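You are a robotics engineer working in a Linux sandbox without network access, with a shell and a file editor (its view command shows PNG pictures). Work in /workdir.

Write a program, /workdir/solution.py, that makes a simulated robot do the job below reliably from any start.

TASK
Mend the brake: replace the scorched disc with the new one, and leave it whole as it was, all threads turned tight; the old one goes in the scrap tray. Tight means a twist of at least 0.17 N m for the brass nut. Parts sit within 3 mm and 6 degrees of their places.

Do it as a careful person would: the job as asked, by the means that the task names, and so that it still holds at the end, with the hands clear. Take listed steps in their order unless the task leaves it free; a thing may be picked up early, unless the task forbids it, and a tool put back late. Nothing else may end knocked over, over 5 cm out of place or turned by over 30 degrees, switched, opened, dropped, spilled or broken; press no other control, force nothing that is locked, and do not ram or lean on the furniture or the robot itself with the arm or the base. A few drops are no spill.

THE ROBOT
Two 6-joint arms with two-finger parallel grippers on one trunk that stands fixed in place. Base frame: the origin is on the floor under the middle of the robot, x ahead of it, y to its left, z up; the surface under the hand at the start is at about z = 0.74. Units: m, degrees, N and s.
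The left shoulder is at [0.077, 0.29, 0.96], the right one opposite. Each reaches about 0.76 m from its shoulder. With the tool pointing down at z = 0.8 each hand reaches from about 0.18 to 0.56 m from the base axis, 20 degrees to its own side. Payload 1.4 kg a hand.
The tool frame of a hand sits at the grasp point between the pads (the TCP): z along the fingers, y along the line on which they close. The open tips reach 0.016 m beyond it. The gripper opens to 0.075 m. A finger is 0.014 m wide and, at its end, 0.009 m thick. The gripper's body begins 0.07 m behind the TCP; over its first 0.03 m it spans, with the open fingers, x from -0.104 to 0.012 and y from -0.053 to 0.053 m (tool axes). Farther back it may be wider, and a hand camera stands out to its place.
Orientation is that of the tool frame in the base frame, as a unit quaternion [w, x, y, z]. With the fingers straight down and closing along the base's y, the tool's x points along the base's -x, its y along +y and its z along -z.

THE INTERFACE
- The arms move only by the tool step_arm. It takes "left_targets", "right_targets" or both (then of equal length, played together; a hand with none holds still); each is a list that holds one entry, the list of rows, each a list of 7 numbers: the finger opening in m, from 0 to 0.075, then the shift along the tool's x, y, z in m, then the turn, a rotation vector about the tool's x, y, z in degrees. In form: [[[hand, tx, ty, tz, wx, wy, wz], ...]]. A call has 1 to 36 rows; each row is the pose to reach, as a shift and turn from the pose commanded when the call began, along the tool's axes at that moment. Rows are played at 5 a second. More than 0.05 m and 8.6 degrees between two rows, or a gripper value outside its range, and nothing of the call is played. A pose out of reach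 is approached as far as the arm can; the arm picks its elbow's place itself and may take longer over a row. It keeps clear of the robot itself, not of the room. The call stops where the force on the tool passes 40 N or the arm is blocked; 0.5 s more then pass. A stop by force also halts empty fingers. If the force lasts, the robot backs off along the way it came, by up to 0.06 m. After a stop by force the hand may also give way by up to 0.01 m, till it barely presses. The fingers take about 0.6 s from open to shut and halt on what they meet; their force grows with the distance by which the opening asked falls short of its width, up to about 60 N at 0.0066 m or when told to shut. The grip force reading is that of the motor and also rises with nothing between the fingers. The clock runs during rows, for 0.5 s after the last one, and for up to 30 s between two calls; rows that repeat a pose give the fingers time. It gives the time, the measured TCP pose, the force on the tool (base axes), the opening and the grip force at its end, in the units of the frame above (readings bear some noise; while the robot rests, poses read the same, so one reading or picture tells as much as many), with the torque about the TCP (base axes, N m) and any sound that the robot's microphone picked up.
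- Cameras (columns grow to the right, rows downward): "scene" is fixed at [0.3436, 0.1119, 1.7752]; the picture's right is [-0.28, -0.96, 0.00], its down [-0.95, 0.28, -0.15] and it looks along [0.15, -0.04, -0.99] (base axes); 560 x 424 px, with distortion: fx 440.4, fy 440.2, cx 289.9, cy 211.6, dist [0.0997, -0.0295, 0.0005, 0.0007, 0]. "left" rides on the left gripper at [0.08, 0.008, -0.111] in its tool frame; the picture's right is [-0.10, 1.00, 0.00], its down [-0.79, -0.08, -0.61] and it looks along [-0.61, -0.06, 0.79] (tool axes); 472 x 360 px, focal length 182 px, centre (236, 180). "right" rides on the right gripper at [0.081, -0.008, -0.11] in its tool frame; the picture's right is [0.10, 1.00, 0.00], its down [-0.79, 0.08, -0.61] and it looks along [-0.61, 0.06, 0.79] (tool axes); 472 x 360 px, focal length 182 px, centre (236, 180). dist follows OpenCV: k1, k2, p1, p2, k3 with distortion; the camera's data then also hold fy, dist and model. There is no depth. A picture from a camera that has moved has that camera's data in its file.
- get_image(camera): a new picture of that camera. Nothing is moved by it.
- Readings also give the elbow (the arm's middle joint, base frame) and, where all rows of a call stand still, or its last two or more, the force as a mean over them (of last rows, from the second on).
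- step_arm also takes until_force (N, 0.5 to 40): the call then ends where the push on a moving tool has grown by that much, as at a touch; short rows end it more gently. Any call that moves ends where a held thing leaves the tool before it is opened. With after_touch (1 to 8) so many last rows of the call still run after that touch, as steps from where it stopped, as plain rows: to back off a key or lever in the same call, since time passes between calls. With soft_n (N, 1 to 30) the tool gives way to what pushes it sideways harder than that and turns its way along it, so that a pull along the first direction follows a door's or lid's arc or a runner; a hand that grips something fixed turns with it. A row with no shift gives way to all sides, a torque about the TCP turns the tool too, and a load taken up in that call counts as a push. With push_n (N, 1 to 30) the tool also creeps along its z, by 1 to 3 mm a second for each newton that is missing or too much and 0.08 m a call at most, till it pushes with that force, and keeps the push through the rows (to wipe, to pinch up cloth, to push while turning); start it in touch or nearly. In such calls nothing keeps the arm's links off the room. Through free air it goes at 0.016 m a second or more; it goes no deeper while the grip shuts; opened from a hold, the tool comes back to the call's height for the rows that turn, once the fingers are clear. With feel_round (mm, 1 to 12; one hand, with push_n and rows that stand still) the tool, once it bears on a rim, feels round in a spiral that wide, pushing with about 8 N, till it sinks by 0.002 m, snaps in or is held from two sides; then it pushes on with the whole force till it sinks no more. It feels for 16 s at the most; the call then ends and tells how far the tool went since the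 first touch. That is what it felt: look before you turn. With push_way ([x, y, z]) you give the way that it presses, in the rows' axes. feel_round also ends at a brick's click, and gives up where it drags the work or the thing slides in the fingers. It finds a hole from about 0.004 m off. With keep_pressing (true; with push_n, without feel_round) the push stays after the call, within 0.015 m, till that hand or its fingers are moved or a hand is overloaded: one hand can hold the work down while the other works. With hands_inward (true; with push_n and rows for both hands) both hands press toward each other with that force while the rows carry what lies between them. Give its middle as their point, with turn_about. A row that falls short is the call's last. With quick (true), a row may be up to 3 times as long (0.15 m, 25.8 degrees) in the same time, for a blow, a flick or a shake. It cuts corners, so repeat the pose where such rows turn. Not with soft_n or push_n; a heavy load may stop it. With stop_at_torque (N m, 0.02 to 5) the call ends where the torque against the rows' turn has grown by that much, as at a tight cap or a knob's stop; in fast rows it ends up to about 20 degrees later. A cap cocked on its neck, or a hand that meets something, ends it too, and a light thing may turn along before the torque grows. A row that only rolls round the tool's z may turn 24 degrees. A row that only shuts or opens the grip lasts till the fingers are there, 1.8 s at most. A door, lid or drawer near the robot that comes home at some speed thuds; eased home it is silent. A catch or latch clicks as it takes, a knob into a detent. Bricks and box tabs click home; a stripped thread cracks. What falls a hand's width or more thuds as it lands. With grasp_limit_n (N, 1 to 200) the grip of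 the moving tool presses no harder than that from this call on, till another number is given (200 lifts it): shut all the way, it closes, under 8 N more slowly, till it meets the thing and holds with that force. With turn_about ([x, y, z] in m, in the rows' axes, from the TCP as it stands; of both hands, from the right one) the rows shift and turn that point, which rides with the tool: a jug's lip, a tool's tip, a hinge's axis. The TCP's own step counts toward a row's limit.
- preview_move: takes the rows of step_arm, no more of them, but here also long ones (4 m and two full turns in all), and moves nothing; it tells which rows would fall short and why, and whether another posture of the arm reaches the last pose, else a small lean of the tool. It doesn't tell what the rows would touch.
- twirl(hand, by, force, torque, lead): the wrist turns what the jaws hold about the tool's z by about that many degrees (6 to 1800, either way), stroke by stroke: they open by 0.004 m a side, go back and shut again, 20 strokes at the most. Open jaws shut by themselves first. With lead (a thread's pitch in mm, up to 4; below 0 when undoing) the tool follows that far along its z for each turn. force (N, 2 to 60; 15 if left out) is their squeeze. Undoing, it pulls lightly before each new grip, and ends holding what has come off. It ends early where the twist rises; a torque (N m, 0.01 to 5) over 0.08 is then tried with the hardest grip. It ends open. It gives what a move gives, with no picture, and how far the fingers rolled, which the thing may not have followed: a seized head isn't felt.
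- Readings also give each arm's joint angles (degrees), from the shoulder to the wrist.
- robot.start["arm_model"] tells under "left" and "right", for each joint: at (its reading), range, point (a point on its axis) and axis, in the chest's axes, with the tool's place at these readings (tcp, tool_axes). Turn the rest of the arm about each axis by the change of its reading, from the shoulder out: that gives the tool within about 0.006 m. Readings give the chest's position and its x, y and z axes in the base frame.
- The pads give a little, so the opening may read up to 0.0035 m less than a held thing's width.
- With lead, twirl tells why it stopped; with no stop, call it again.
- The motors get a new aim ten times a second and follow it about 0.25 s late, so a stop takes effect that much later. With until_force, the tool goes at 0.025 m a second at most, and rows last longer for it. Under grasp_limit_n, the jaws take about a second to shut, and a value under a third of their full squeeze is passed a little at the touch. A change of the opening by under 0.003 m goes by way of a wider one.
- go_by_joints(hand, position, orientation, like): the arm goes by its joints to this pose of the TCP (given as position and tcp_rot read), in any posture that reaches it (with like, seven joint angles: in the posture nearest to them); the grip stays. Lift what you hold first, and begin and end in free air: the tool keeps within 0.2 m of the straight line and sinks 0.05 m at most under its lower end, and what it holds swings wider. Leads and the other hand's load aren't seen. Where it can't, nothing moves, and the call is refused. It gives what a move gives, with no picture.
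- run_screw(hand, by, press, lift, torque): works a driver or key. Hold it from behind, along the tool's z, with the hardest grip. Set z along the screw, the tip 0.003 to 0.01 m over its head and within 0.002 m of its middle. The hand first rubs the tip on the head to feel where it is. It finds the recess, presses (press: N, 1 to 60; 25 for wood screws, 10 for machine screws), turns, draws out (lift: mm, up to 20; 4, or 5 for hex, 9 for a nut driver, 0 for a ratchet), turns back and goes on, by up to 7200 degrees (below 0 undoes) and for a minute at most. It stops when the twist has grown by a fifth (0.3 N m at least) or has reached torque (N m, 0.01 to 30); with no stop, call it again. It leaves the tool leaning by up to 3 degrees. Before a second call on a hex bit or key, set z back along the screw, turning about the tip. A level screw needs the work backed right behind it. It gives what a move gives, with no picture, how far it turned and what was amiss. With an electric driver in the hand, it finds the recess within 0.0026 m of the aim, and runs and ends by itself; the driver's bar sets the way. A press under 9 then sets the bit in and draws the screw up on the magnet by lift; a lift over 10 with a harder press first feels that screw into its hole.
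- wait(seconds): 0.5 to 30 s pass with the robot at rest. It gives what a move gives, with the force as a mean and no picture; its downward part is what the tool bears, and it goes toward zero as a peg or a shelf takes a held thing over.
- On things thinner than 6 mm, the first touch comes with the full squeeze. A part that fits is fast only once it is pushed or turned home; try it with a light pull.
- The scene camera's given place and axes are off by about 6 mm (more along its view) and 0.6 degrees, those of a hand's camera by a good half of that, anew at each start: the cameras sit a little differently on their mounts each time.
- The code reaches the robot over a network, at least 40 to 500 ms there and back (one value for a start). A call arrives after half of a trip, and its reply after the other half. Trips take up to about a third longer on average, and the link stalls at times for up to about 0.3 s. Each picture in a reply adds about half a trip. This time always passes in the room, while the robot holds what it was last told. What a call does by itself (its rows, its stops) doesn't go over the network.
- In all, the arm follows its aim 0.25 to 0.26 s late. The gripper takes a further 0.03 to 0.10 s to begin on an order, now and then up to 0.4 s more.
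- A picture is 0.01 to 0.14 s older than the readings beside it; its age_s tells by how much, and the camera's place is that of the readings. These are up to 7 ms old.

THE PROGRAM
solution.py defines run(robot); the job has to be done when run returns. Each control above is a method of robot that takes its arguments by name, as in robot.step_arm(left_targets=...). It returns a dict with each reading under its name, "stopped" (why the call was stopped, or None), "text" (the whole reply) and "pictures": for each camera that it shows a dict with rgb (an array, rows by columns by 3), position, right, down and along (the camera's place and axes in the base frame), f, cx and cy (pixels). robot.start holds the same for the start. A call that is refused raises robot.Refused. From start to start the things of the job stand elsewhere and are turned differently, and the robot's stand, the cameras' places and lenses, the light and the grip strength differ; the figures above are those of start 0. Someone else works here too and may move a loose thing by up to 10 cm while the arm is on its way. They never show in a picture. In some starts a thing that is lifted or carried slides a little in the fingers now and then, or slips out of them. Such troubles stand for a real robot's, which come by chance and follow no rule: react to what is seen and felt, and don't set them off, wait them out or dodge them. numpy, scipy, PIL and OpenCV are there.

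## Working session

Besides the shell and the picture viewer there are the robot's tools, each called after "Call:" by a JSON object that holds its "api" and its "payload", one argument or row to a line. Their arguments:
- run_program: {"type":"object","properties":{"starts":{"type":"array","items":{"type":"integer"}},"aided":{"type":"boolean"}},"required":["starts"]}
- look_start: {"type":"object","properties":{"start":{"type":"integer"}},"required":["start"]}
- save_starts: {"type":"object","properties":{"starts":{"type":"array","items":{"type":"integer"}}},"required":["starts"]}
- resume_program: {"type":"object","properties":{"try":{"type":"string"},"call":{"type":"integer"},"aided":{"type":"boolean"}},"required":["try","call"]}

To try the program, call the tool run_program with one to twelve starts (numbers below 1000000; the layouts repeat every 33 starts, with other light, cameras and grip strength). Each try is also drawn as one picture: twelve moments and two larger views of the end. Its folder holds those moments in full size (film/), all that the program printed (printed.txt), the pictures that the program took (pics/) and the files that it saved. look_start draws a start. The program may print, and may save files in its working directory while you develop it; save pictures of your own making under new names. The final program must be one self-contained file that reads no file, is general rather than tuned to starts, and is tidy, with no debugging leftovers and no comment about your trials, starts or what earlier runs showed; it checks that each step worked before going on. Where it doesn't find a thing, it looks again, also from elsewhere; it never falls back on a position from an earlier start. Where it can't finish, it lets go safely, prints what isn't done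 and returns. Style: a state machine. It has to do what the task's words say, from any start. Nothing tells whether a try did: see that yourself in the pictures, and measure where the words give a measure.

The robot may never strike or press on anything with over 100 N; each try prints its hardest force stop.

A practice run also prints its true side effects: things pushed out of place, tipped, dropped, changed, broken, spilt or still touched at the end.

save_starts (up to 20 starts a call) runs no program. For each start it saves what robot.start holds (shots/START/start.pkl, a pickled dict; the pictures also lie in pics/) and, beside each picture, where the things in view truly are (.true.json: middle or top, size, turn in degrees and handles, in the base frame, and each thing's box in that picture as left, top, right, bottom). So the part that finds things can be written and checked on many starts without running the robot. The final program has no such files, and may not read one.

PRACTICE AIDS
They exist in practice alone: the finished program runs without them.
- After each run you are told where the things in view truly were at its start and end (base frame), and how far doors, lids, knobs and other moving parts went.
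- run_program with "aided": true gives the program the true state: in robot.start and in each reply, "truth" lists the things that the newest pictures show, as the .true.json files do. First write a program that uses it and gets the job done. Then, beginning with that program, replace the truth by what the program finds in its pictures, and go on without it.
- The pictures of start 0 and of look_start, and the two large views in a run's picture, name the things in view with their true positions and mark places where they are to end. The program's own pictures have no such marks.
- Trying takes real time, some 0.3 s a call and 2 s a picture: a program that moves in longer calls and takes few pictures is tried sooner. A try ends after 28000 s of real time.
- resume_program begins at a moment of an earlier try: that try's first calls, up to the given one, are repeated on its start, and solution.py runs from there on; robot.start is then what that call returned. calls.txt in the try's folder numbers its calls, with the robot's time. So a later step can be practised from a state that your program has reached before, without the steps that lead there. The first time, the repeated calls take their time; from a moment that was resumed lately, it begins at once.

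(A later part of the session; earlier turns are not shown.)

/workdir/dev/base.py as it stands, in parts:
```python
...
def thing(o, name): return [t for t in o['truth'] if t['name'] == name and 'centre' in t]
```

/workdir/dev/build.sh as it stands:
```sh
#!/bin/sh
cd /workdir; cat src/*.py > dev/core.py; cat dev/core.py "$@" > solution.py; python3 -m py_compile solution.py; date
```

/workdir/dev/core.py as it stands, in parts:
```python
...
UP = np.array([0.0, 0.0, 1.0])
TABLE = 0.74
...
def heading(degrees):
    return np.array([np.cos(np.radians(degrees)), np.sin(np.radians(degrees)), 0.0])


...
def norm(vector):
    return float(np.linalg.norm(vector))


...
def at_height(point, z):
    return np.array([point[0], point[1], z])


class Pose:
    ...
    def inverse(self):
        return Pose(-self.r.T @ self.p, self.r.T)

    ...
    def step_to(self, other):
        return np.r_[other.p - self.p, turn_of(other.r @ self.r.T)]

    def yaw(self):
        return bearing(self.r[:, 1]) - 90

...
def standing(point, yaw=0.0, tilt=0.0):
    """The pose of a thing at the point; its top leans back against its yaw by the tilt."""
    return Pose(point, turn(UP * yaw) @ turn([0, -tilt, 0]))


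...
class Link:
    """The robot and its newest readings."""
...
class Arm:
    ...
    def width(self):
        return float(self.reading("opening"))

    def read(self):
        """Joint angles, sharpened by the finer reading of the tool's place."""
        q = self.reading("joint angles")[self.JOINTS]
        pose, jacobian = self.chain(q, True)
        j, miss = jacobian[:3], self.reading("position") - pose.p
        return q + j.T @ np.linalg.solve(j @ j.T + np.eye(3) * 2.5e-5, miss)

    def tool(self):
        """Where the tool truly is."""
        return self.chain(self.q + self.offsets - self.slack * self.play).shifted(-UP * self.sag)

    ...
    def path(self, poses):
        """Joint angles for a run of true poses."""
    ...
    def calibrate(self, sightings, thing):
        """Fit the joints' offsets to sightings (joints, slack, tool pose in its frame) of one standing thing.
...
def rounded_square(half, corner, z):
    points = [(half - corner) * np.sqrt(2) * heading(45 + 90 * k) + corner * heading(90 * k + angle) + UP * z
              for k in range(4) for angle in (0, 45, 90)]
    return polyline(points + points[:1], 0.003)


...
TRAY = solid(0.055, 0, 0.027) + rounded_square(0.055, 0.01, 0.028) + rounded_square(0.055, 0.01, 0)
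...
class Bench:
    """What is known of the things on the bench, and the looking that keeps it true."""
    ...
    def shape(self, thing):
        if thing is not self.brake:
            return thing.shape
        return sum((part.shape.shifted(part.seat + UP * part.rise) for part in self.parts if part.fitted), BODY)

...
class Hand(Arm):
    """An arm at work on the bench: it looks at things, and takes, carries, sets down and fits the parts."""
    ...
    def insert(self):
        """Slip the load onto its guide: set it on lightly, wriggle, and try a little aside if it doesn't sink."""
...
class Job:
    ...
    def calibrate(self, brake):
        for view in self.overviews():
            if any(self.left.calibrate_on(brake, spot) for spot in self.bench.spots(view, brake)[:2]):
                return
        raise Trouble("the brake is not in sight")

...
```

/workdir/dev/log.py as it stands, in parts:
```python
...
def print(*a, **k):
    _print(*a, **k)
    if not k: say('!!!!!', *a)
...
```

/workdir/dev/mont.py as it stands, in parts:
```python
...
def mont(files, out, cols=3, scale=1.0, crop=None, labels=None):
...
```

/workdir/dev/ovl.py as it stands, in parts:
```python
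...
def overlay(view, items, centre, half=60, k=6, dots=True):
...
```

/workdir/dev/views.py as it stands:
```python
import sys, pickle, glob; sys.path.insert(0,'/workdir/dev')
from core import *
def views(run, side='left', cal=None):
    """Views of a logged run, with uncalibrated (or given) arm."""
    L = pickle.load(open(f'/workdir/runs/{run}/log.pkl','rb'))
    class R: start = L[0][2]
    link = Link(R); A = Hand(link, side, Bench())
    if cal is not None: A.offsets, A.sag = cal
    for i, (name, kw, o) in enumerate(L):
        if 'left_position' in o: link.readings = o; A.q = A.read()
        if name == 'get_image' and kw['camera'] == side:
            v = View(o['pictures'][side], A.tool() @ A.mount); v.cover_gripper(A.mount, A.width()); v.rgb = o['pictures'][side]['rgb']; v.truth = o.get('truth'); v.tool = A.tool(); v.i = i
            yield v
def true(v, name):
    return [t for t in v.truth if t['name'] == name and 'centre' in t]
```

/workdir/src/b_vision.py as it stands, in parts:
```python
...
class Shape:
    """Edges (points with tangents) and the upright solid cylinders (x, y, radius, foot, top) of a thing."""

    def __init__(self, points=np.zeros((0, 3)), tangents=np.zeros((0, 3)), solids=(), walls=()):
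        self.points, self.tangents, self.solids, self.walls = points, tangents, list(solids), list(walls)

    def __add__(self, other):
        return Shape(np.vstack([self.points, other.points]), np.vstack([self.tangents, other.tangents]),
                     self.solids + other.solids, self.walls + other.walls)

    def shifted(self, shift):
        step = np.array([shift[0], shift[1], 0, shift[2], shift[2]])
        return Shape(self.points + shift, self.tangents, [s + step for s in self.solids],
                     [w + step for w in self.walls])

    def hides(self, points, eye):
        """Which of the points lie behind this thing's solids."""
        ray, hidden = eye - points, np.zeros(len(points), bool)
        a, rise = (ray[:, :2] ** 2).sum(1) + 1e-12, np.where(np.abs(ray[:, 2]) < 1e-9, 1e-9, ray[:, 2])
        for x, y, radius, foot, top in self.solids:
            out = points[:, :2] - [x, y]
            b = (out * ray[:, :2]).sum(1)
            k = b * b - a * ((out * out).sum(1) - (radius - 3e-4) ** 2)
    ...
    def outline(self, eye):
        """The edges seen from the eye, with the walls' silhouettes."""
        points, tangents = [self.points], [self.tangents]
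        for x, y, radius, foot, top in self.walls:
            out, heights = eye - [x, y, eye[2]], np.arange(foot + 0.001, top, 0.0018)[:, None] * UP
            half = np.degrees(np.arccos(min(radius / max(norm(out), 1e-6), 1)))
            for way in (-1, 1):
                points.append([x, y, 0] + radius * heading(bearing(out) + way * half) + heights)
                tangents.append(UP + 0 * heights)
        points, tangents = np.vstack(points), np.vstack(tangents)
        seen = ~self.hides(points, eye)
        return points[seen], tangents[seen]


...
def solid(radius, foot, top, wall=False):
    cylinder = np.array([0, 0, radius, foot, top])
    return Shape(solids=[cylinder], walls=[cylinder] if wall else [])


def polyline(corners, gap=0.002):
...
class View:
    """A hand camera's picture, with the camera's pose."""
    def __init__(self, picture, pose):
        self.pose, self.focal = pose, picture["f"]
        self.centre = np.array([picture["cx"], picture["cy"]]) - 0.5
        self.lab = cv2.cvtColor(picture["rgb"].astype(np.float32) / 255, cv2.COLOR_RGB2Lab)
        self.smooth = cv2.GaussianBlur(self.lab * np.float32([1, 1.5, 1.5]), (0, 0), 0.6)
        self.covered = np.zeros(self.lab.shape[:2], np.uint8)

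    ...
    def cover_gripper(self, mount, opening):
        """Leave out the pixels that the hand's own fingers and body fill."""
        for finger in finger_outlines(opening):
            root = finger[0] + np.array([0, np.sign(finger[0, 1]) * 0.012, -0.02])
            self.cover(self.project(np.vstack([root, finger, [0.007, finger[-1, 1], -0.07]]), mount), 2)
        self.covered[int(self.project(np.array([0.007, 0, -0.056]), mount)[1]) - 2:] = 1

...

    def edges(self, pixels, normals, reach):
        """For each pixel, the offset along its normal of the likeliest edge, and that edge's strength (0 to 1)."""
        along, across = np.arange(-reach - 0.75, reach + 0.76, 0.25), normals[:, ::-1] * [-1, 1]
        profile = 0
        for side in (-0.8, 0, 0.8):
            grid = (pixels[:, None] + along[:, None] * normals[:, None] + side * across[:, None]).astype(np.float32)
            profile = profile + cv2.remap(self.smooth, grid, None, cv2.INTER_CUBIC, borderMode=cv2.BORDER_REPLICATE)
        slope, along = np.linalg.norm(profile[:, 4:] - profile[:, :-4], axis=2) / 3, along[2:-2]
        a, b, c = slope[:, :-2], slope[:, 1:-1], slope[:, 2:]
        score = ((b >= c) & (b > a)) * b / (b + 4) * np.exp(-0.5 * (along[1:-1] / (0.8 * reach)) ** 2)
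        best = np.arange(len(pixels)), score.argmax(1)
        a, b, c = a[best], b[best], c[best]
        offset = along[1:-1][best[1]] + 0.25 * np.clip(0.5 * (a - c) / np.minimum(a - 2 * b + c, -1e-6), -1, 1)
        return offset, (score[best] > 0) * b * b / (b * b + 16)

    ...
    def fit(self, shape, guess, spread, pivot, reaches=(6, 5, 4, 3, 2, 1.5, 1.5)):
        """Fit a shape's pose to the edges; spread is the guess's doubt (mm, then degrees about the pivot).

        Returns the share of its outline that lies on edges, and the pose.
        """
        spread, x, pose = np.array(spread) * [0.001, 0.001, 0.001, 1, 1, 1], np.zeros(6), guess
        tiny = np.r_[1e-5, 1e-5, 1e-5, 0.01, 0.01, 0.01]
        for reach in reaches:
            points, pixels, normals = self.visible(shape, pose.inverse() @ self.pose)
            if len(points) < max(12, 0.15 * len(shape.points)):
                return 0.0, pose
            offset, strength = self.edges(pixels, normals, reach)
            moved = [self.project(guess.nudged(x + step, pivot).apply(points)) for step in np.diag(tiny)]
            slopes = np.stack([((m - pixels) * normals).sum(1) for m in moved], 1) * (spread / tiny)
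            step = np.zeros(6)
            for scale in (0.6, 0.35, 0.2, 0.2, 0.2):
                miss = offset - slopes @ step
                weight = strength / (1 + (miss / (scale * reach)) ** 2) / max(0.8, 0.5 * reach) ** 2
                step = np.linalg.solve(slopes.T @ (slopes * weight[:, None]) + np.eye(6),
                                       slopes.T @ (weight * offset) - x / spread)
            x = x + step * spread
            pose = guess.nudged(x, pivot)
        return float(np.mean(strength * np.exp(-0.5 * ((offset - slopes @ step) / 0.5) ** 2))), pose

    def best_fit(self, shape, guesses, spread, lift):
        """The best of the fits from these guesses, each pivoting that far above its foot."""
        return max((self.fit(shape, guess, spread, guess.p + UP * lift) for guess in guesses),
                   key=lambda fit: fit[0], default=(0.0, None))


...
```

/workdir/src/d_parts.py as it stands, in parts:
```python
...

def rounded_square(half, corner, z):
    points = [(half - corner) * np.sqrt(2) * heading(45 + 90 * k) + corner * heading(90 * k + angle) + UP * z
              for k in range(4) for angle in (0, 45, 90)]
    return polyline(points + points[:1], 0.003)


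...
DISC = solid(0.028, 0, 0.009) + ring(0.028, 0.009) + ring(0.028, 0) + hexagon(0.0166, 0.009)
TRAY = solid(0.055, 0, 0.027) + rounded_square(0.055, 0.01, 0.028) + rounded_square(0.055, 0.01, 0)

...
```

View /workdir/pics/tray.png

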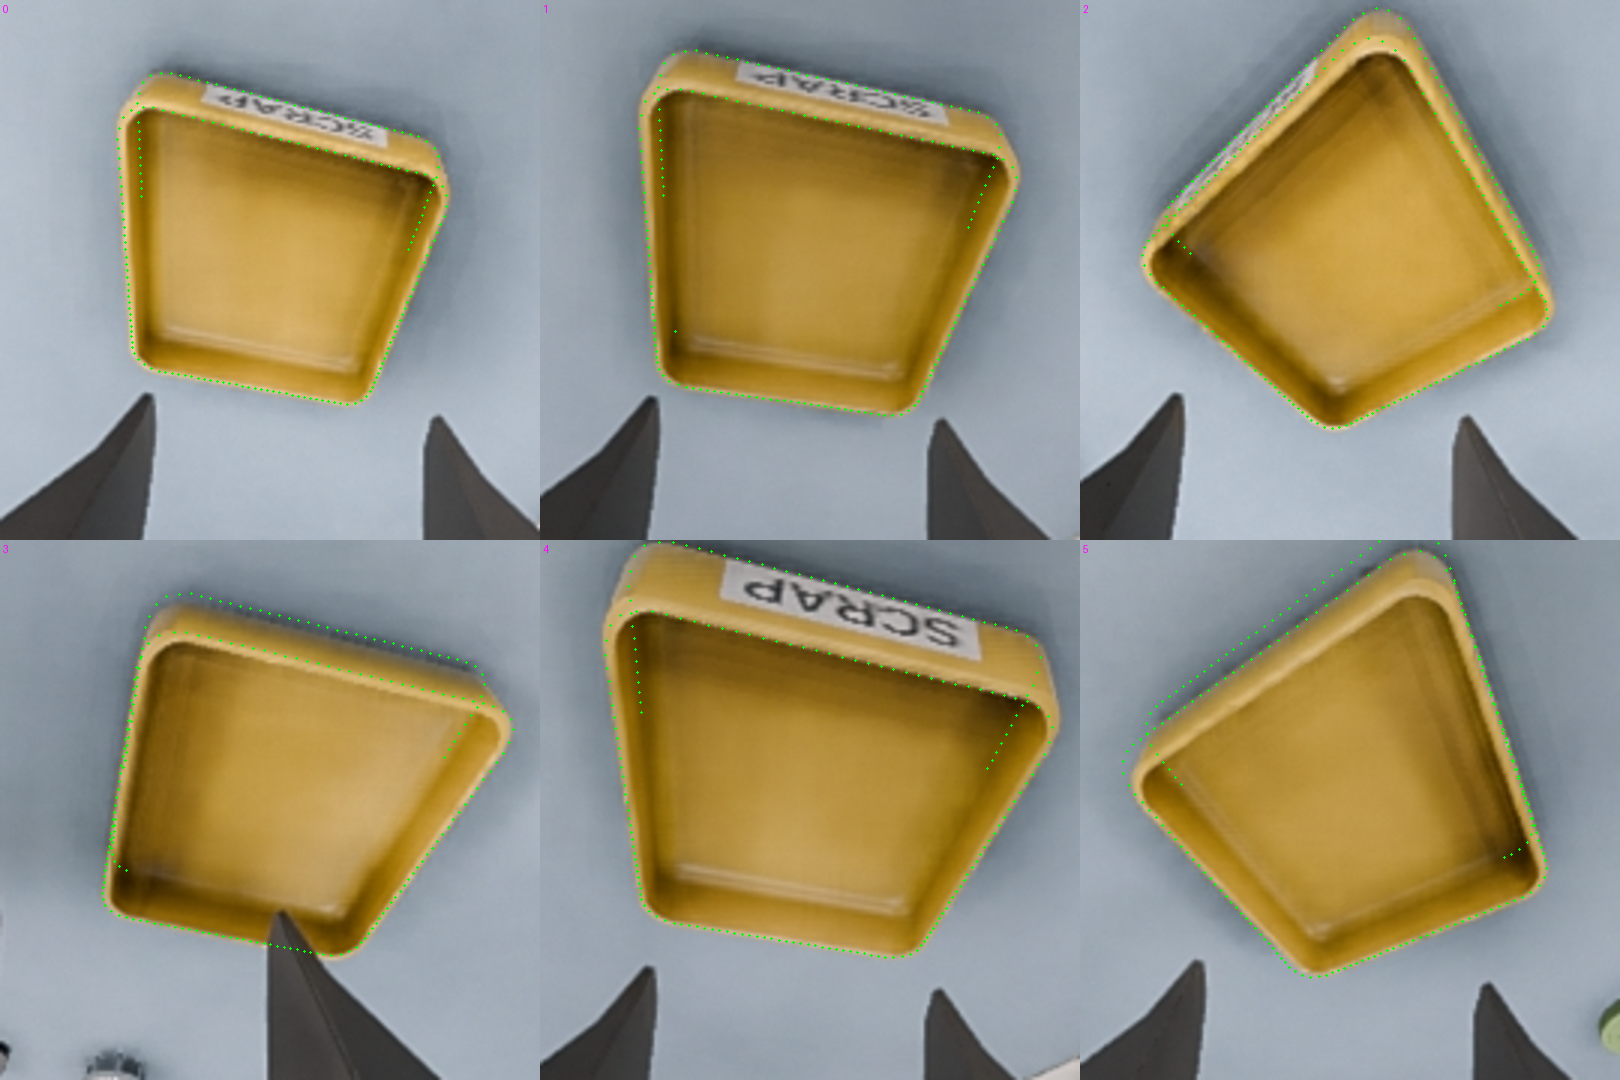

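```bash
cd /workdir && export OMP_NUM_THREADS=1 && grep -l "calibrate_on<use" runs/012_*/dev.txt && cat > dev/t_tray2.py <<'EOF'
import sys; sys.path.insert(0,'/workdir/dev')
from views import *; from ovl import overlay; from mont import mont
def make(ho,zo,hi,zi,hf,zf,c,cf):
    return sum((solid(0.0225,0,0.0255).shifted(0.032*np.sqrt(2)*heading(45+90*k)) for k in range(4)), solid(0.0545,0,0.0255)+rounded_square(ho,c,zo)+rounded_square(hi,c-(ho-hi),zi)+rounded_square(hf,cf,zf))
V=[]
for n in (23,13,31,26):
    for v in views(f'012_start{n}','right'):
        t=true(v,'scrap tray')
        if not t: continue
        t=t[0]
        q,p=v.best_fit(TRAY,[standing(at_height(np.array(t['centre'])+d,TABLE),t['yaw']) for d in ([0,0,0],[.008,0,0],[-.008,0,0],[0,.008,0],[0,-.008,0])],[8,8,8,3,3,8],.028)
        V.append([v,p,n])
print(len(V))
x=np.array([.055,.027,.052,.0275,.0545,.002,.011,.011])
def score(x,update=False):
    S=make(*x); s=[]
    for e in V:
        q,p=e[0].fit(S,e[1],[4,4,4,2,2,3],e[1].p+UP*.02,reaches=(6,5,4,3,2,1.5,1.5) if update else (2,1.5,1.5)); s.append(q)
        if update: e[1]=p
    return np.mean(s) if not update else np.round(s,2)
print(score(x,True)); print(score(x,True))
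best=score(x)
for step in (.001,.0005,.00025):
  for it in range(2):
    for k in (0,1,2,4,5,6,7):
        for d in (-1,1):
            while True:
                y=x.copy(); y[k]+=d*step*(2 if k>4 else 1); s=score(y)
                if s>best: best,x=s,y
                else: break
    print(step,best,x*1000,flush=True); score(x,True); best=score(x)
print(score(x,True))
S=make(*x)
mont([overlay(v,[(S,p)],p.p+UP*.015,half=90,k=3) for v,p,n in V[:3]+V[10:13]],'pics/tray.png',cols=3)
EOF
python3 dev/t_tray2.py | cut -c1-250
```

```text
runs/012_start13/dev.txt
runs/012_start23/dev.txt
runs/012_start26/dev.txt
runs/012_start31/dev.txt
28
[0.53 0.52 0.48 0.49 0.49 0.58 0.41 0.56 0.46 0.61 0.59 0.54 0.45 0.52
 0.54 0.56 0.39 0.56 0.51 0.53 0.53 0.62 0.59 0.5  0.56 0.51 0.52 0.44]
[0.53 0.51 0.52 0.5  0.48 0.58 0.42 0.55 0.57 0.61 0.6  0.54 0.45 0.53
 0.53 0.56 0.39 0.56 0.52 0.53 0.54 0.63 0.59 0.5  0.56 0.51 0.52 0.44]
0.001 0.688230653777435 [52.  27.  52.  27.5 53.5  2.   9.  11. ]
0.001 0.8068481054547021 [52.  27.  52.  27.5 50.5  2.   9.  11. ]
0.0005 0.8385205324747603 [52.  27.5 52.  27.5 50.5  2.  10.  11. ]
0.0005 0.8389701139946804 [52.  27.5 52.  27.5 50.5  2.  10.  11. ]
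0.00025 0.839361442577497 [52.  27.5 52.  27.5 50.5  2.  10.  11. ]
0.00025 0.8393097419384755 [52.  27.5 52.  27.5 50.5  2.  10.  11. ]
[0.83 0.87 0.86 0.8  0.87 0.84 0.77 0.87 0.86 0.79 0.83 0.84 0.82 0.81
 0.91 0.9  0.85 0.83 0.87 0.85 0.79 0.88 0.86 0.86 0.79 0.83 0.78 0.83]
```

View /workdir/pics/tray.png

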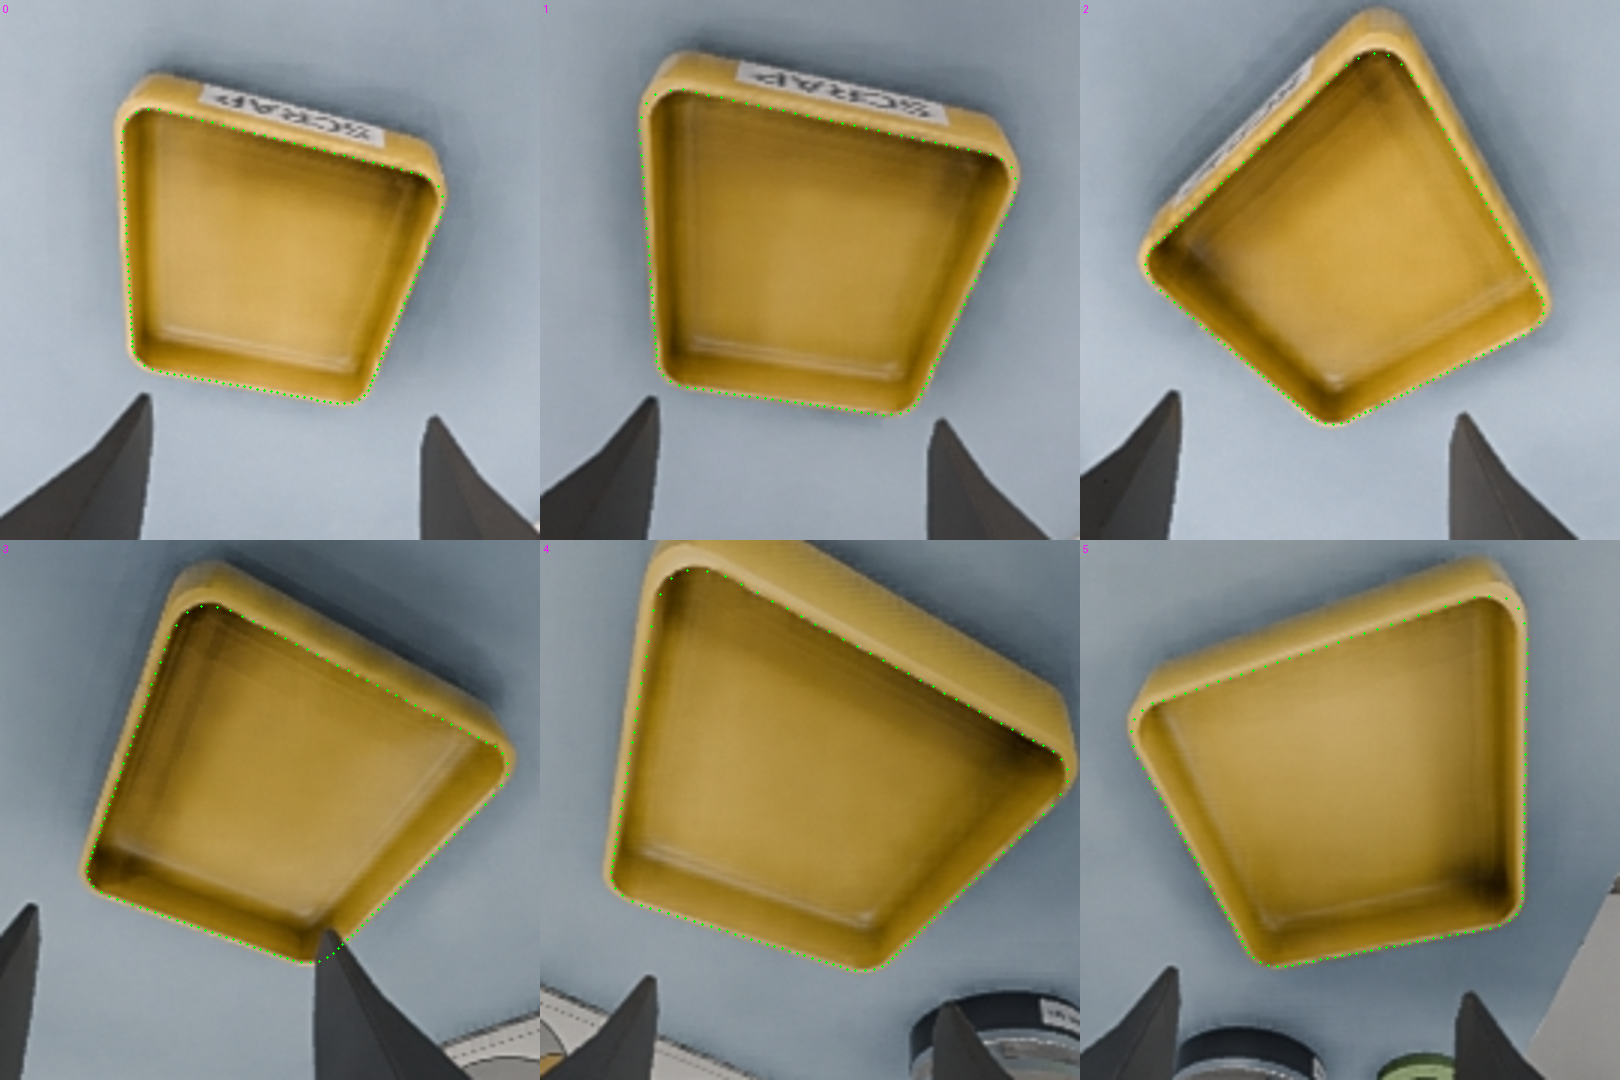

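```bash
cd /workdir && export OMP_NUM_THREADS=1 && python3 - <<'EOF'
import sys; sys.path.insert(0,'/workdir/dev'); from sub import sub
sub('b_vision.py',
('''    """Edges (points with tangents) and the upright solid cylinders (x, y, radius, foot, top) of a thing."""

    def __init__(self, points=np.zeros((0, 3)), tangents=np.zeros((0, 3)), solids=(), walls=()):
        self.points, self.tangents, self.solids, self.walls = points, tangents, list(solids), list(walls)

    def __add__(self, other):
        return Shape(np.vstack([self.points, other.points]), np.vstack([self.tangents, other.tangents]),
                     self.solids + other.solids, self.walls + other.walls)

    def shifted(self, shift):
        step = np.array([shift[0], shift[1], 0, shift[2], shift[2]])
        return Shape(self.points + shift, self.tangents, [s + step for s in self.solids],
                     [w + step for w in self.walls])
''','''    """The edges and the upright solid cylinders (x, y, radius, foot, top) of a thing.

    An edge is a point, its tangent, and the side from which it shows (zero if from all).
    """

    def __init__(self, points=np.zeros((0, 3)), tangents=np.zeros((0, 3)), sides=0, solids=(), walls=()):
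        self.points, self.tangents, self.sides = points, tangents, sides + 0 * points
        self.solids, self.walls = list(solids), list(walls)

    def __add__(self, other):
        return Shape(np.vstack([self.points, other.points]), np.vstack([self.tangents, other.tangents]),
                     np.vstack([self.sides, other.sides]), self.solids + other.solids, self.walls + other.walls)

    def shifted(self, shift):
        step = np.array([shift[0], shift[1], 0, shift[2], shift[2]])
        return Shape(self.points + shift, self.tangents, self.sides, [s + step for s in self.solids],
                     [w + step for w in self.walls])
'''),
('''        points, tangents = [self.points], [self.tangents]
''','''        showing = ((eye - self.points) * self.sides).sum(1) >= 0
        points, tangents = [self.points[showing]], [self.tangents[showing]]
'''))
sub('d_parts.py',
('''def rounded_square(half, corner, z):
    points = [(half - corner) * np.sqrt(2) * heading(45 + 90 * k) + corner * heading(90 * k + angle) + UP * z
              for k in range(4) for angle in (0, 45, 90)]
    return polyline(points + points[:1], 0.003)
''','''def tray_edge(half, z, outside):
    """A square with round corners that shows from outside (1), from inside (-1) or from both."""
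    points = [0.043 * np.sqrt(2) * heading(45 + 90 * k) + (half - 0.043) * heading(90 * k + angle) + UP * z
              for k in range(4) for angle in (0, 30, 60, 90)]
    edge = polyline(points + points[:1], 0.003)
    return Shape(edge.points, edge.tangents, outside * np.cross(edge.tangents, UP))
'''),
('''TRAY = solid(0.055, 0, 0.027) + rounded_square(0.055, 0.01, 0.028) + rounded_square(0.055, 0.01, 0)''',
'''TRAY = solid(0.03, 0, 0.027) + tray_edge(0.055, 0.027, -1) + tray_edge(0.052, 0.0275, 1) + tray_edge(0.0545, 0.002, 1)'''))
EOF
dev/build.sh
cat > dev/t_tray2.py <<'EOF'
import sys; sys.path.insert(0,'/workdir/dev')
from views import *; from ovl import overlay; from mont import mont
def make(ho,zo,hi,zi,hf,zf):
    return solid(0.03, 0, 0.027) + tray_edge(ho,zo, -1) + tray_edge(hi,zi, 1) + tray_edge(hf,zf, 1)
V=[]
for n in (23,13,31,26):
    for v in views(f'012_start{n}','right'):
        t=true(v,'scrap tray')
        if not t: continue
        t=t[0]
        q,p=v.best_fit(TRAY,[standing(at_height(np.array(t['centre'])+d,TABLE),t['yaw']) for d in ([0,0,0],[.008,0,0],[-.008,0,0],[0,.008,0],[0,-.008,0])],[8,8,8,3,3,8],.028)
        V.append([v,p,n])
print(len(V))
x=np.array([.055,.027,.052,.0275,.0545,.002])
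def score(x,update=False):
    S=make(*x); s=[]
    for e in V:
        q,p=e[0].fit(S,e[1],[4,4,4,2,2,3],e[1].p+UP*.02,reaches=(6,5,4,3,2,1.5,1.5) if update else (2,1.5,1.5)); s.append(q)
        if update: e[1]=p
    return np.mean(s) if not update else np.round(s,2)
print(score(x,True)); print(score(x,True))
best=score(x)
for step in (.001,.0005,.00025):
  for it in range(2):
    for k in (2,3,4,5):
        for d in (-1,1):
            while True:
                y=x.copy(); y[k]+=d*step; s=score(y)
                if s>best: best,x=s,y
                else: break
    print(step,best,x*1000,flush=True); score(x,True); best=score(x)
print(score(x,True))
S=make(*x)
mont([overlay(v,[(S,p)],p.p+UP*.015,half=90,k=3) for v,p,n in V[:3]+V[10:13]],'pics/tray.png',cols=3)
EOF
python3 dev/t_tray2.py | cut -c1-250
```

```text
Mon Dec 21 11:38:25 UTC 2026
28
[0.82 0.82 0.75 0.71 0.75 0.72 0.73 0.82 0.82 0.83 0.7  0.76 0.73 0.71
 0.86 0.86 0.85 0.68 0.73 0.75 0.72 0.77 0.76 0.72 0.81 0.73 0.73 0.71]
[0.82 0.83 0.75 0.71 0.75 0.73 0.73 0.83 0.82 0.83 0.7  0.76 0.73 0.71
 0.86 0.86 0.85 0.69 0.74 0.74 0.72 0.77 0.76 0.72 0.82 0.73 0.73 0.71]
0.001 0.8057759176117034 [55.  27.  53.  27.5 54.5  3. ]
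0.001 0.805293237906955 [55.  27.  53.  27.5 54.5  3. ]
0.0005 0.8243952870512132 [55.  27.  52.5 26.5 54.5  3. ]
0.0005 0.830197366669044 [55.  27.  52.5 26.5 54.5  3. ]
0.00025 0.8308978021385653 [55.   27.   52.5  26.25 54.5   3.  ]
0.00025 0.8363608938631867 [55.   27.   52.25 25.75 54.5   3.  ]
[0.9  0.87 0.76 0.78 0.9  0.81 0.85 0.91 0.89 0.8  0.8  0.67 0.82 0.85
 0.79 0.77 0.81 0.79 0.87 0.83 0.88 0.84 0.89 0.91 0.83 0.85 0.86 0.86]
```

View /workdir/pics/tray.png

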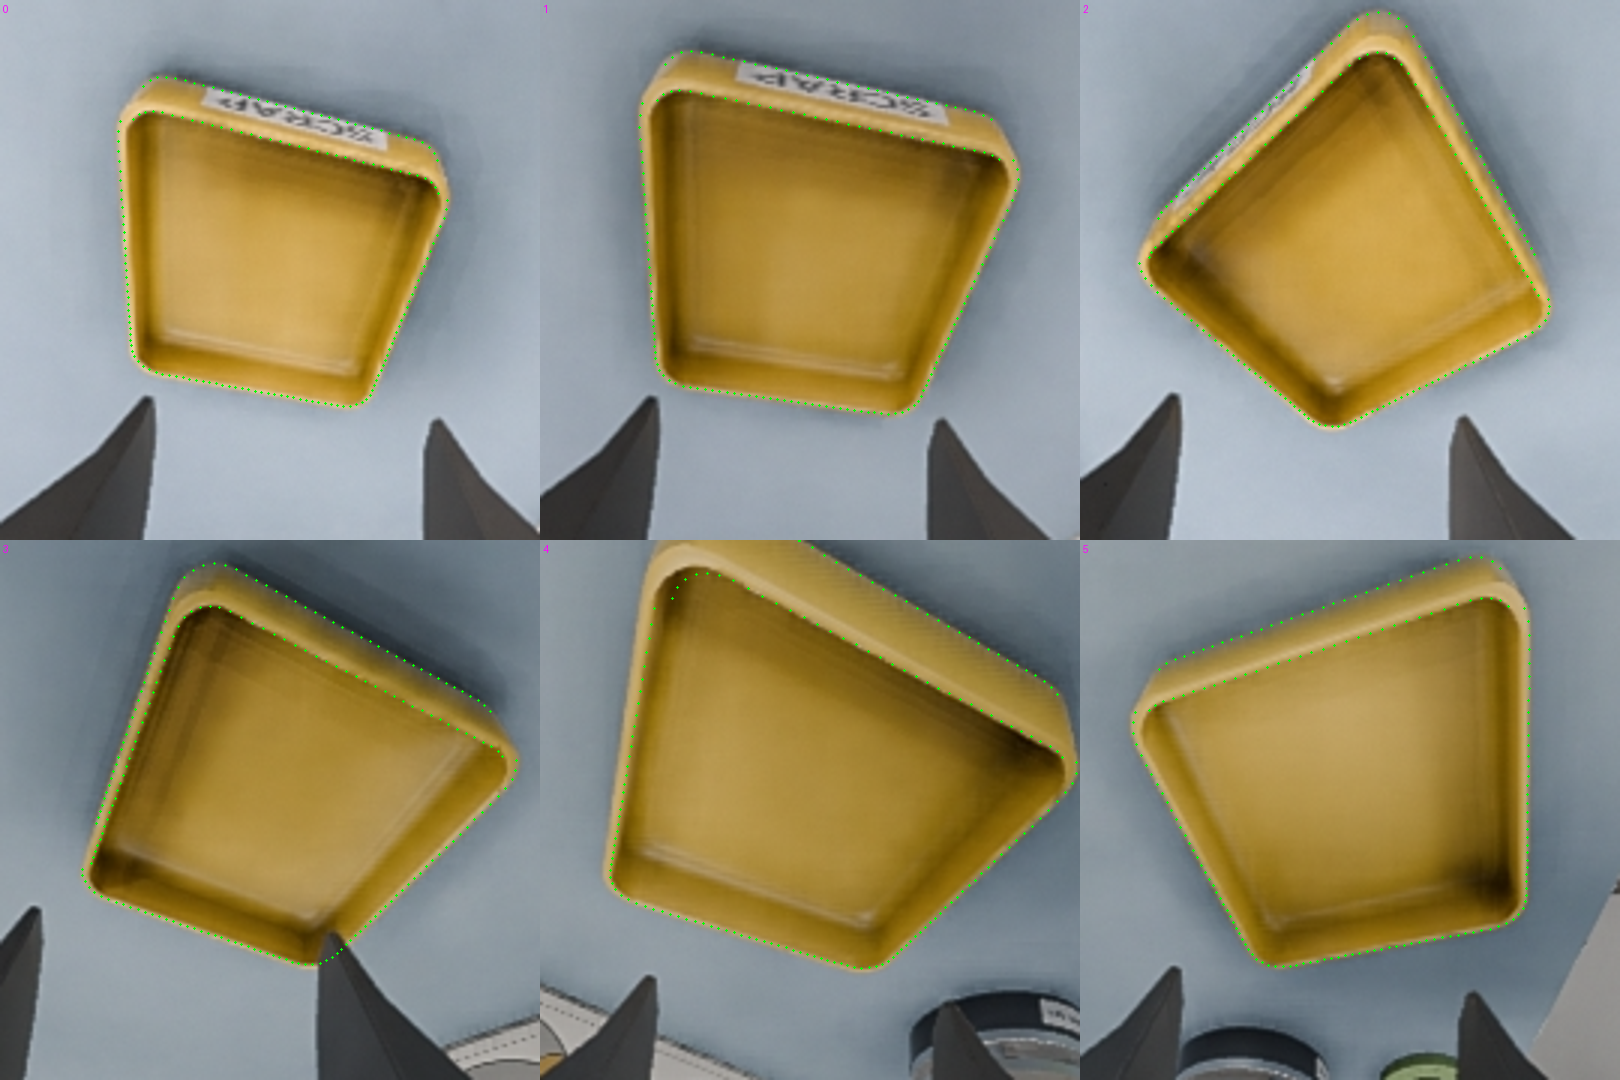

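```bash
cd /workdir && export OMP_NUM_THREADS=1 && python3 - <<'EOF'
import sys; sys.path.insert(0,'/workdir/dev'); from sub import sub
sub('b_vision.py',
('''    An edge is a point, its tangent, and the side from which it shows (zero if from all).
    """
''','''    An edge is a point, its tangent, and the side from which it shows (zero if from all).
    The contrast tells how much light, red and yellow count in finding the edges in a picture.
    """

    contrast = (1.0, 1.5, 1.5)
'''),
("self.smooth = cv2.GaussianBlur(self.lab * np.float32([1, 1.5, 1.5]), (0, 0), 0.6)","self.smooth = cv2.GaussianBlur(self.lab, (0, 0), 0.6)"),
("def edges(self, pixels, normals, reach):","def edges(self, pixels, normals, reach, contrast):"),
("np.linalg.norm(profile[:, 4:] - profile[:, :-4], axis=2) / 3","np.linalg.norm((profile[:, 4:] - profile[:, :-4]) * contrast, axis=2) / 3"),
("self.edges(pixels, normals, reach)","self.edges(pixels, normals, reach, shape.contrast)"))
sub('d_parts.py',
('''TRAY = solid(0.03, 0, 0.027) + tray_edge(0.055, 0.027, -1) + tray_edge(0.052, 0.0275, 1) + tray_edge(0.0545, 0.002, 1)''',
'''TRAY = solid(0.03, 0, 0.027) + tray_edge(0.055, 0.027, -1) + tray_edge(0.0545, 0.003, 1)
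TRAY.contrast = (0.0, 0.0, 0.6)'''))
EOF
dev/build.sh
cat > dev/t_tray2.py <<'EOF'
import sys; sys.path.insert(0,'/workdir/dev')
from views import *; from ovl import overlay; from mont import mont
def make(ho,zo,hf,zf,c):
    S= solid(0.03, 0, 0.027) + tray_edge(ho,zo, -1) + tray_edge(hf,zf, 1); S.contrast=c; return S
D={}
for n in (23,13,31,26):
    L = pickle.load(open(f'/workdir/runs/012_start{n}/log.pkl','rb'))
    class R: start = L[0][2]
    link = Link(R); A = Hand(link, 'right', Bench()); V=[]; q0=A.q
    for i,(name,kw,o) in enumerate(L):
        if 'left_position' in o: link.readings=o; A.q=A.read()
        if name=='get_image' and kw['camera']=='right':
            v=View(o['pictures']['right'],A.tool()@A.mount); v.cover_gripper(A.mount,A.width()); v.rgb=o['pictures']['right']['rgb']; v.truth=o['truth']
            t=true(v,'scrap tray')[0]
            V.append((v,A.q.copy(),np.sign(A.q-q0),A.tool(),standing(at_height(np.array(t['centre']),TABLE),t['yaw']))); q0=A.q.copy()
    D[n]=A,V
def test(S,show=False):
    out=[];ims=[]
    for n,(A,V) in D.items():
        s=[];Q=[]
        for v,q,sl,T,g in V:
            _,p=v.best_fit(S,[g.shifted(d) for d in np.array([[0,0,0],[.008,0,0],[-.008,0,0],[0,.008,0],[0,-.008,0]])],[8,8,8,3,3,8],.028)
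            k,p=v.best_fit(S,[p],[8,8,8,3,3,8],.028); Q.append(k); s.append((q,sl,p.inverse()@T))
            if show: ims.append(overlay(v,[(S,p)],p.p+UP*.015,half=90,k=3))
        pose,miss=A.calibrate(s,p); out.append('q%.2f/%.2f miss %.2f sag %.0f'%(np.mean(Q),min(Q),miss,A.sag*1000)); A.offsets=np.zeros(6); A.sag=0; A.play=A.PLAY.copy()
    if show: mont(ims[:3]+ims[10:13],'pics/tray.png',cols=3)
    return ' | '.join(out)
for c in ((0,0,.6),(0,0,.3),(0,0,1.2)):
  for x in ((.055,.027,.0545,.003),(.055,.027,.0545,.005),(.055,.027,.0545,.001),(.055,.027,.053,.003)):
    print(c,x,test(make(*x,c)),flush=True)
test(TRAY,True)
EOF
python3 dev/t_tray2.py | cut -c1-250
```

```text
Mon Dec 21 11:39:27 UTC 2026
(0, 0, 0.6) (0.055, 0.027, 0.0545, 0.003) q0.69/0.66 miss 2.03 sag 9 | q0.74/0.67 miss 1.36 sag 5 | q0.63/0.59 miss 3.15 sag 2 | q0.75/0.71 miss 1.23 sag 6
(0, 0, 0.6) (0.055, 0.027, 0.0545, 0.005) q0.70/0.66 miss 1.59 sag 7 | q0.74/0.68 miss 0.96 sag 4 | q0.63/0.59 miss 2.91 sag 5 | q0.75/0.71 miss 0.93 sag 8
(0, 0, 0.6) (0.055, 0.027, 0.0545, 0.001) q0.68/0.65 miss 2.63 sag 12 | q0.72/0.65 miss 1.86 sag 6 | q0.62/0.59 miss 1.68 sag 5 | q0.74/0.70 miss 1.75 sag 7
(0, 0, 0.6) (0.055, 0.027, 0.053, 0.003) q0.68/0.64 miss 3.13 sag 24 | q0.73/0.65 miss 1.33 sag -3 | q0.64/0.56 miss 2.88 sag 20 | q0.72/0.62 miss 1.16 sag 7
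(0, 0, 0.3) (0.055, 0.027, 0.0545, 0.003) q0.46/0.44 miss 2.06 sag 9 | q0.47/0.41 miss 1.35 sag 5 | q0.38/0.34 miss 2.24 sag 4 | q0.48/0.42 miss 1.24 sag 6
(0, 0, 0.3) (0.055, 0.027, 0.0545, 0.005) q0.46/0.44 miss 1.60 sag 7 | q0.48/0.42 miss 0.96 sag 4 | q0.39/0.34 miss 2.88 sag 4 | q0.48/0.42 miss 0.95 sag 8
(0, 0, 0.3) (0.055, 0.027, 0.0545, 0.001) q0.45/0.43 miss 2.62 sag 12 | q0.46/0.40 miss 1.86 sag 6 | q0.38/0.33 miss 1.64 sag 5 | q0.47/0.42 miss 1.72 sag 6
(0, 0, 0.3) (0.055, 0.027, 0.053, 0.003) q0.45/0.42 miss 3.12 sag 23 | q0.46/0.40 miss 1.37 sag -3 | q0.39/0.33 miss 2.90 sag 20 | q0.46/0.39 miss 1.19 sag 6
(0, 0, 1.2) (0.055, 0.027, 0.0545, 0.003) q0.81/0.76 miss 2.00 sag 9 | q0.87/0.82 miss 1.39 sag 4 | q0.77/0.73 miss 1.36 sag 0 | q0.89/0.86 miss 1.25 sag 6
(0, 0, 1.2) (0.055, 0.027, 0.0545, 0.005) q0.82/0.77 miss 1.56 sag 6 | q0.88/0.83 miss 0.96 sag 4 | q0.78/0.73 miss 2.21 sag 1 | q0.89/0.86 miss 0.96 sag 8
(0, 0, 1.2) (0.055, 0.027, 0.0545, 0.001) q0.80/0.74 miss 2.60 sag 11 | q0.86/0.80 miss 1.86 sag 6 | q0.76/0.72 miss 1.69 sag 3 | q0.87/0.85 miss 1.76 sag 7
(0, 0, 1.2) (0.055, 0.027, 0.053, 0.003) q0.79/0.72 miss 1.93 sag -3 | q0.86/0.80 miss 1.31 sag -3 | q0.77/0.69 miss 2.22 sag -2 | q0.85/0.73 miss 1.16 sag 6
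```

View /workdir/pics/tray.png

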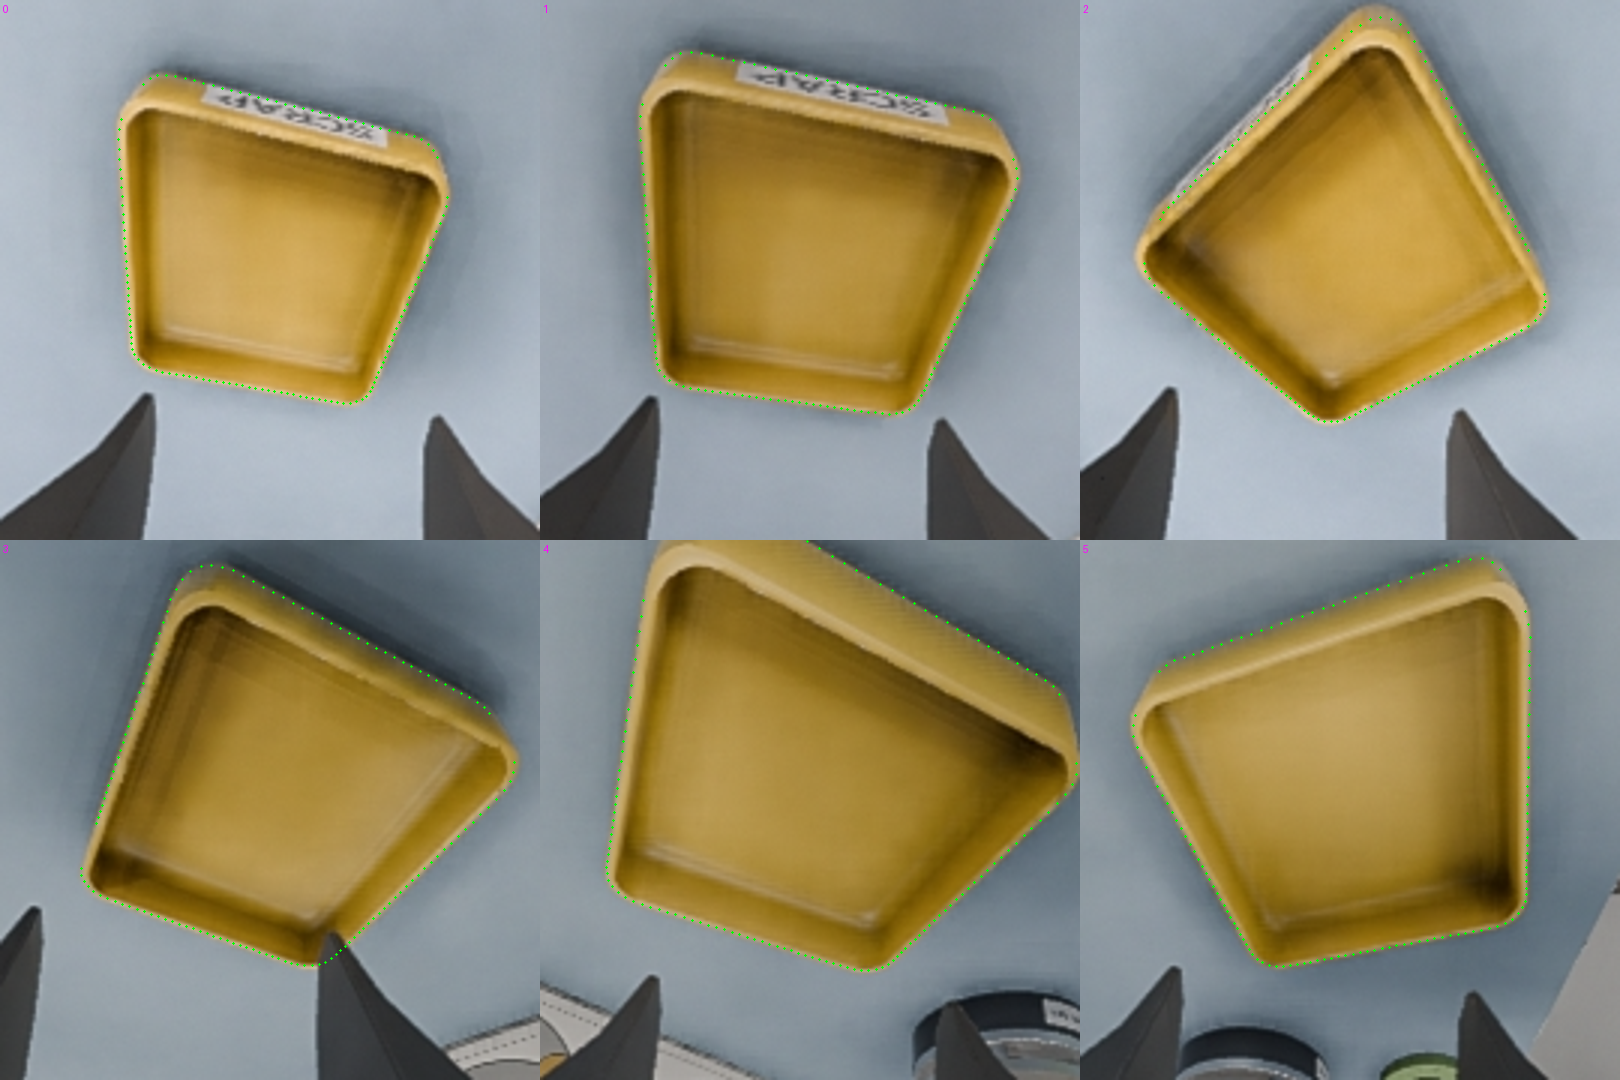

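```bash
cd /workdir && export OMP_NUM_THREADS=1 && python3 - <<'EOF'
s=open('dev/t_tray2.py').read()
s=s[:s.index('for c in ((0,0,.6)')]
s=s.replace("k,p=v.best_fit(S,[p],[8,8,8,3,3,8],.028);","p=v.best_fit(S,[p],[8,8,8,3,3,8],.028)[1]; k,p=v.best_fit(S,[p],[8,8,8,3,3,8],.028);")
s+='''
for x in ((.055,.027,.0545,.005),(.055,.027,.0545,.007),(.055,.027,.055,.007),(.055,.027,.055,.009),(.055,.027,.0545,.009),(.055,.027,.054,.007),(.0545,.0275,.054,.007),(.0545,.0275,.0545,.007),(.055,.027,.0535,.007)):
    print(x,test(make(*x,(0,0,1.2))),flush=True)
'''
open('dev/t_tray3.py','w').write(s)
EOF
python3 dev/t_tray3.py | cut -c1-250
```

```text
(0.055, 0.027, 0.0545, 0.005) q0.82/0.77 miss 1.58 sag 6 | q0.88/0.84 miss 0.96 sag 4 | q0.77/0.73 miss 2.26 sag 2 | q0.89/0.86 miss 0.94 sag 8
(0.055, 0.027, 0.0545, 0.007) q0.81/0.75 miss 1.52 sag 4 | q0.88/0.84 miss 0.88 sag 2 | q0.77/0.71 miss 2.86 sag 8 | q0.89/0.87 miss 0.91 sag 6
(0.055, 0.027, 0.055, 0.007) q0.81/0.77 miss 1.48 sag 8 | q0.89/0.84 miss 0.91 sag 5 | q0.76/0.70 miss 2.36 sag 4 | q0.89/0.85 miss 0.86 sag 4
(0.055, 0.027, 0.055, 0.009) q0.80/0.74 miss 2.10 sag 19 | q0.88/0.84 miss 0.84 sag 3 | q0.77/0.67 miss 2.87 sag 12 | q0.87/0.85 miss 1.02 sag 3
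(0.055, 0.027, 0.0545, 0.009) q0.80/0.71 miss 2.48 sag 31 | q0.86/0.84 miss 1.09 sag 1 | q0.76/0.66 miss 2.97 sag 13 | q0.87/0.85 miss 1.16 sag 5
(0.055, 0.027, 0.054, 0.007) q0.81/0.74 miss 2.70 sag 28 | q0.87/0.85 miss 1.15 sag -0 | q0.77/0.68 miss 3.01 sag 9 | q0.88/0.86 miss 1.07 sag 4
(0.0545, 0.0275, 0.054, 0.007) q0.82/0.77 miss 1.40 sag 5 | q0.89/0.85 miss 0.91 sag 2 | q0.77/0.72 miss 2.78 sag 9 | q0.89/0.87 miss 0.81 sag 4
(0.0545, 0.0275, 0.0545, 0.007) q0.81/0.77 miss 1.55 sag 8 | q0.89/0.84 miss 0.91 sag 6 | q0.77/0.73 miss 2.78 sag 9 | q0.89/0.86 miss 0.81 sag 4
(0.055, 0.027, 0.0535, 0.007) q0.80/0.71 miss 2.53 sag 29 | q0.84/0.83 miss 1.48 sag -2 | q0.75/0.64 miss 3.17 sag 8 | q0.86/0.85 miss 1.30 sag 8
```

```bash
cd /workdir && export OMP_NUM_THREADS=1 && python3 - <<'EOF'
s=open('dev/t_tray3.py').read()
s=s[:s.index('for x in ((.055')]
s+='''
S=make(.0545,.0275,.054,.006,(0,0,1.2)); ims=[]
for n in (23,31):
    A,V=D[n]
    for v,q,sl,T,g in V:
        _,p=v.best_fit(S,[g.shifted(d) for d in np.array([[0,0,0],[.008,0,0],[-.008,0,0],[0,.008,0],[0,-.008,0]])],[8,8,8,3,3,8],.028)
        p=v.best_fit(S,[p],[8,8,8,3,3,8],.028)[1];k,p=v.best_fit(S,[p],[8,8,8,3,3,8],.028)
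        print(n,'%.2f'%k,np.round(g.step_to(p)*[1000,1000,1000,1,1,1],1),np.round(T.yaw()))
        ims.append(overlay(v,[(S,p)],p.p+UP*.015,half=100,k=2))
mont(ims,'pics/tray.png',cols=4)
'''
open('dev/t_tray4.py','w').write(s)
EOF
python3 dev/t_tray4.py | cut -c1-250
```

```text
23 0.77 [ 3.8  6.6  3.1  1.  -1.7 -2.1] 12.0
23 0.78 [ 4.7  2.9  3.3  0.8 -1.8 -2.6] 10.0
23 0.78 [ 9.4  5.1  1.5  0.  -0.6 -2.8] -39.0
23 0.86 [ 7.2 -0.9  4.7  1.4 -2.8 -2.5] -80.0
23 0.79 [ 4.6  3.9  6.2  1.5 -2.1 -2.4] 11.0
23 0.89 [ 2.9  3.5  4.  -0.2 -1.8 -2.2] 61.0
23 0.90 [ 2.2 -0.6  4.5 -0.2 -1.6 -2.1] -259.0
31 0.74 [ 2.   8.9  1.   0.7 -3.   0. ] 29.0
31 0.74 [ 6.1  7.   1.5 -0.2  3.1  1. ] 28.0
31 0.75 [-0.1  6.9  2.5  1.2 -1.5  0.4] -21.0
31 0.78 [ 1.2  4.9  3.2  0.7 -1.1  0.2] -58.0
31 0.74 [ 2.6  4.5  6.   0.7 -1.7  0.1] 29.0
31 0.82 [ 1.7  7.7  2.9  0.7 -1.3  0.7] 79.0
31 0.88 [ 1.4  7.5  4.4  0.8 -1.4  0.9] -241.0
```

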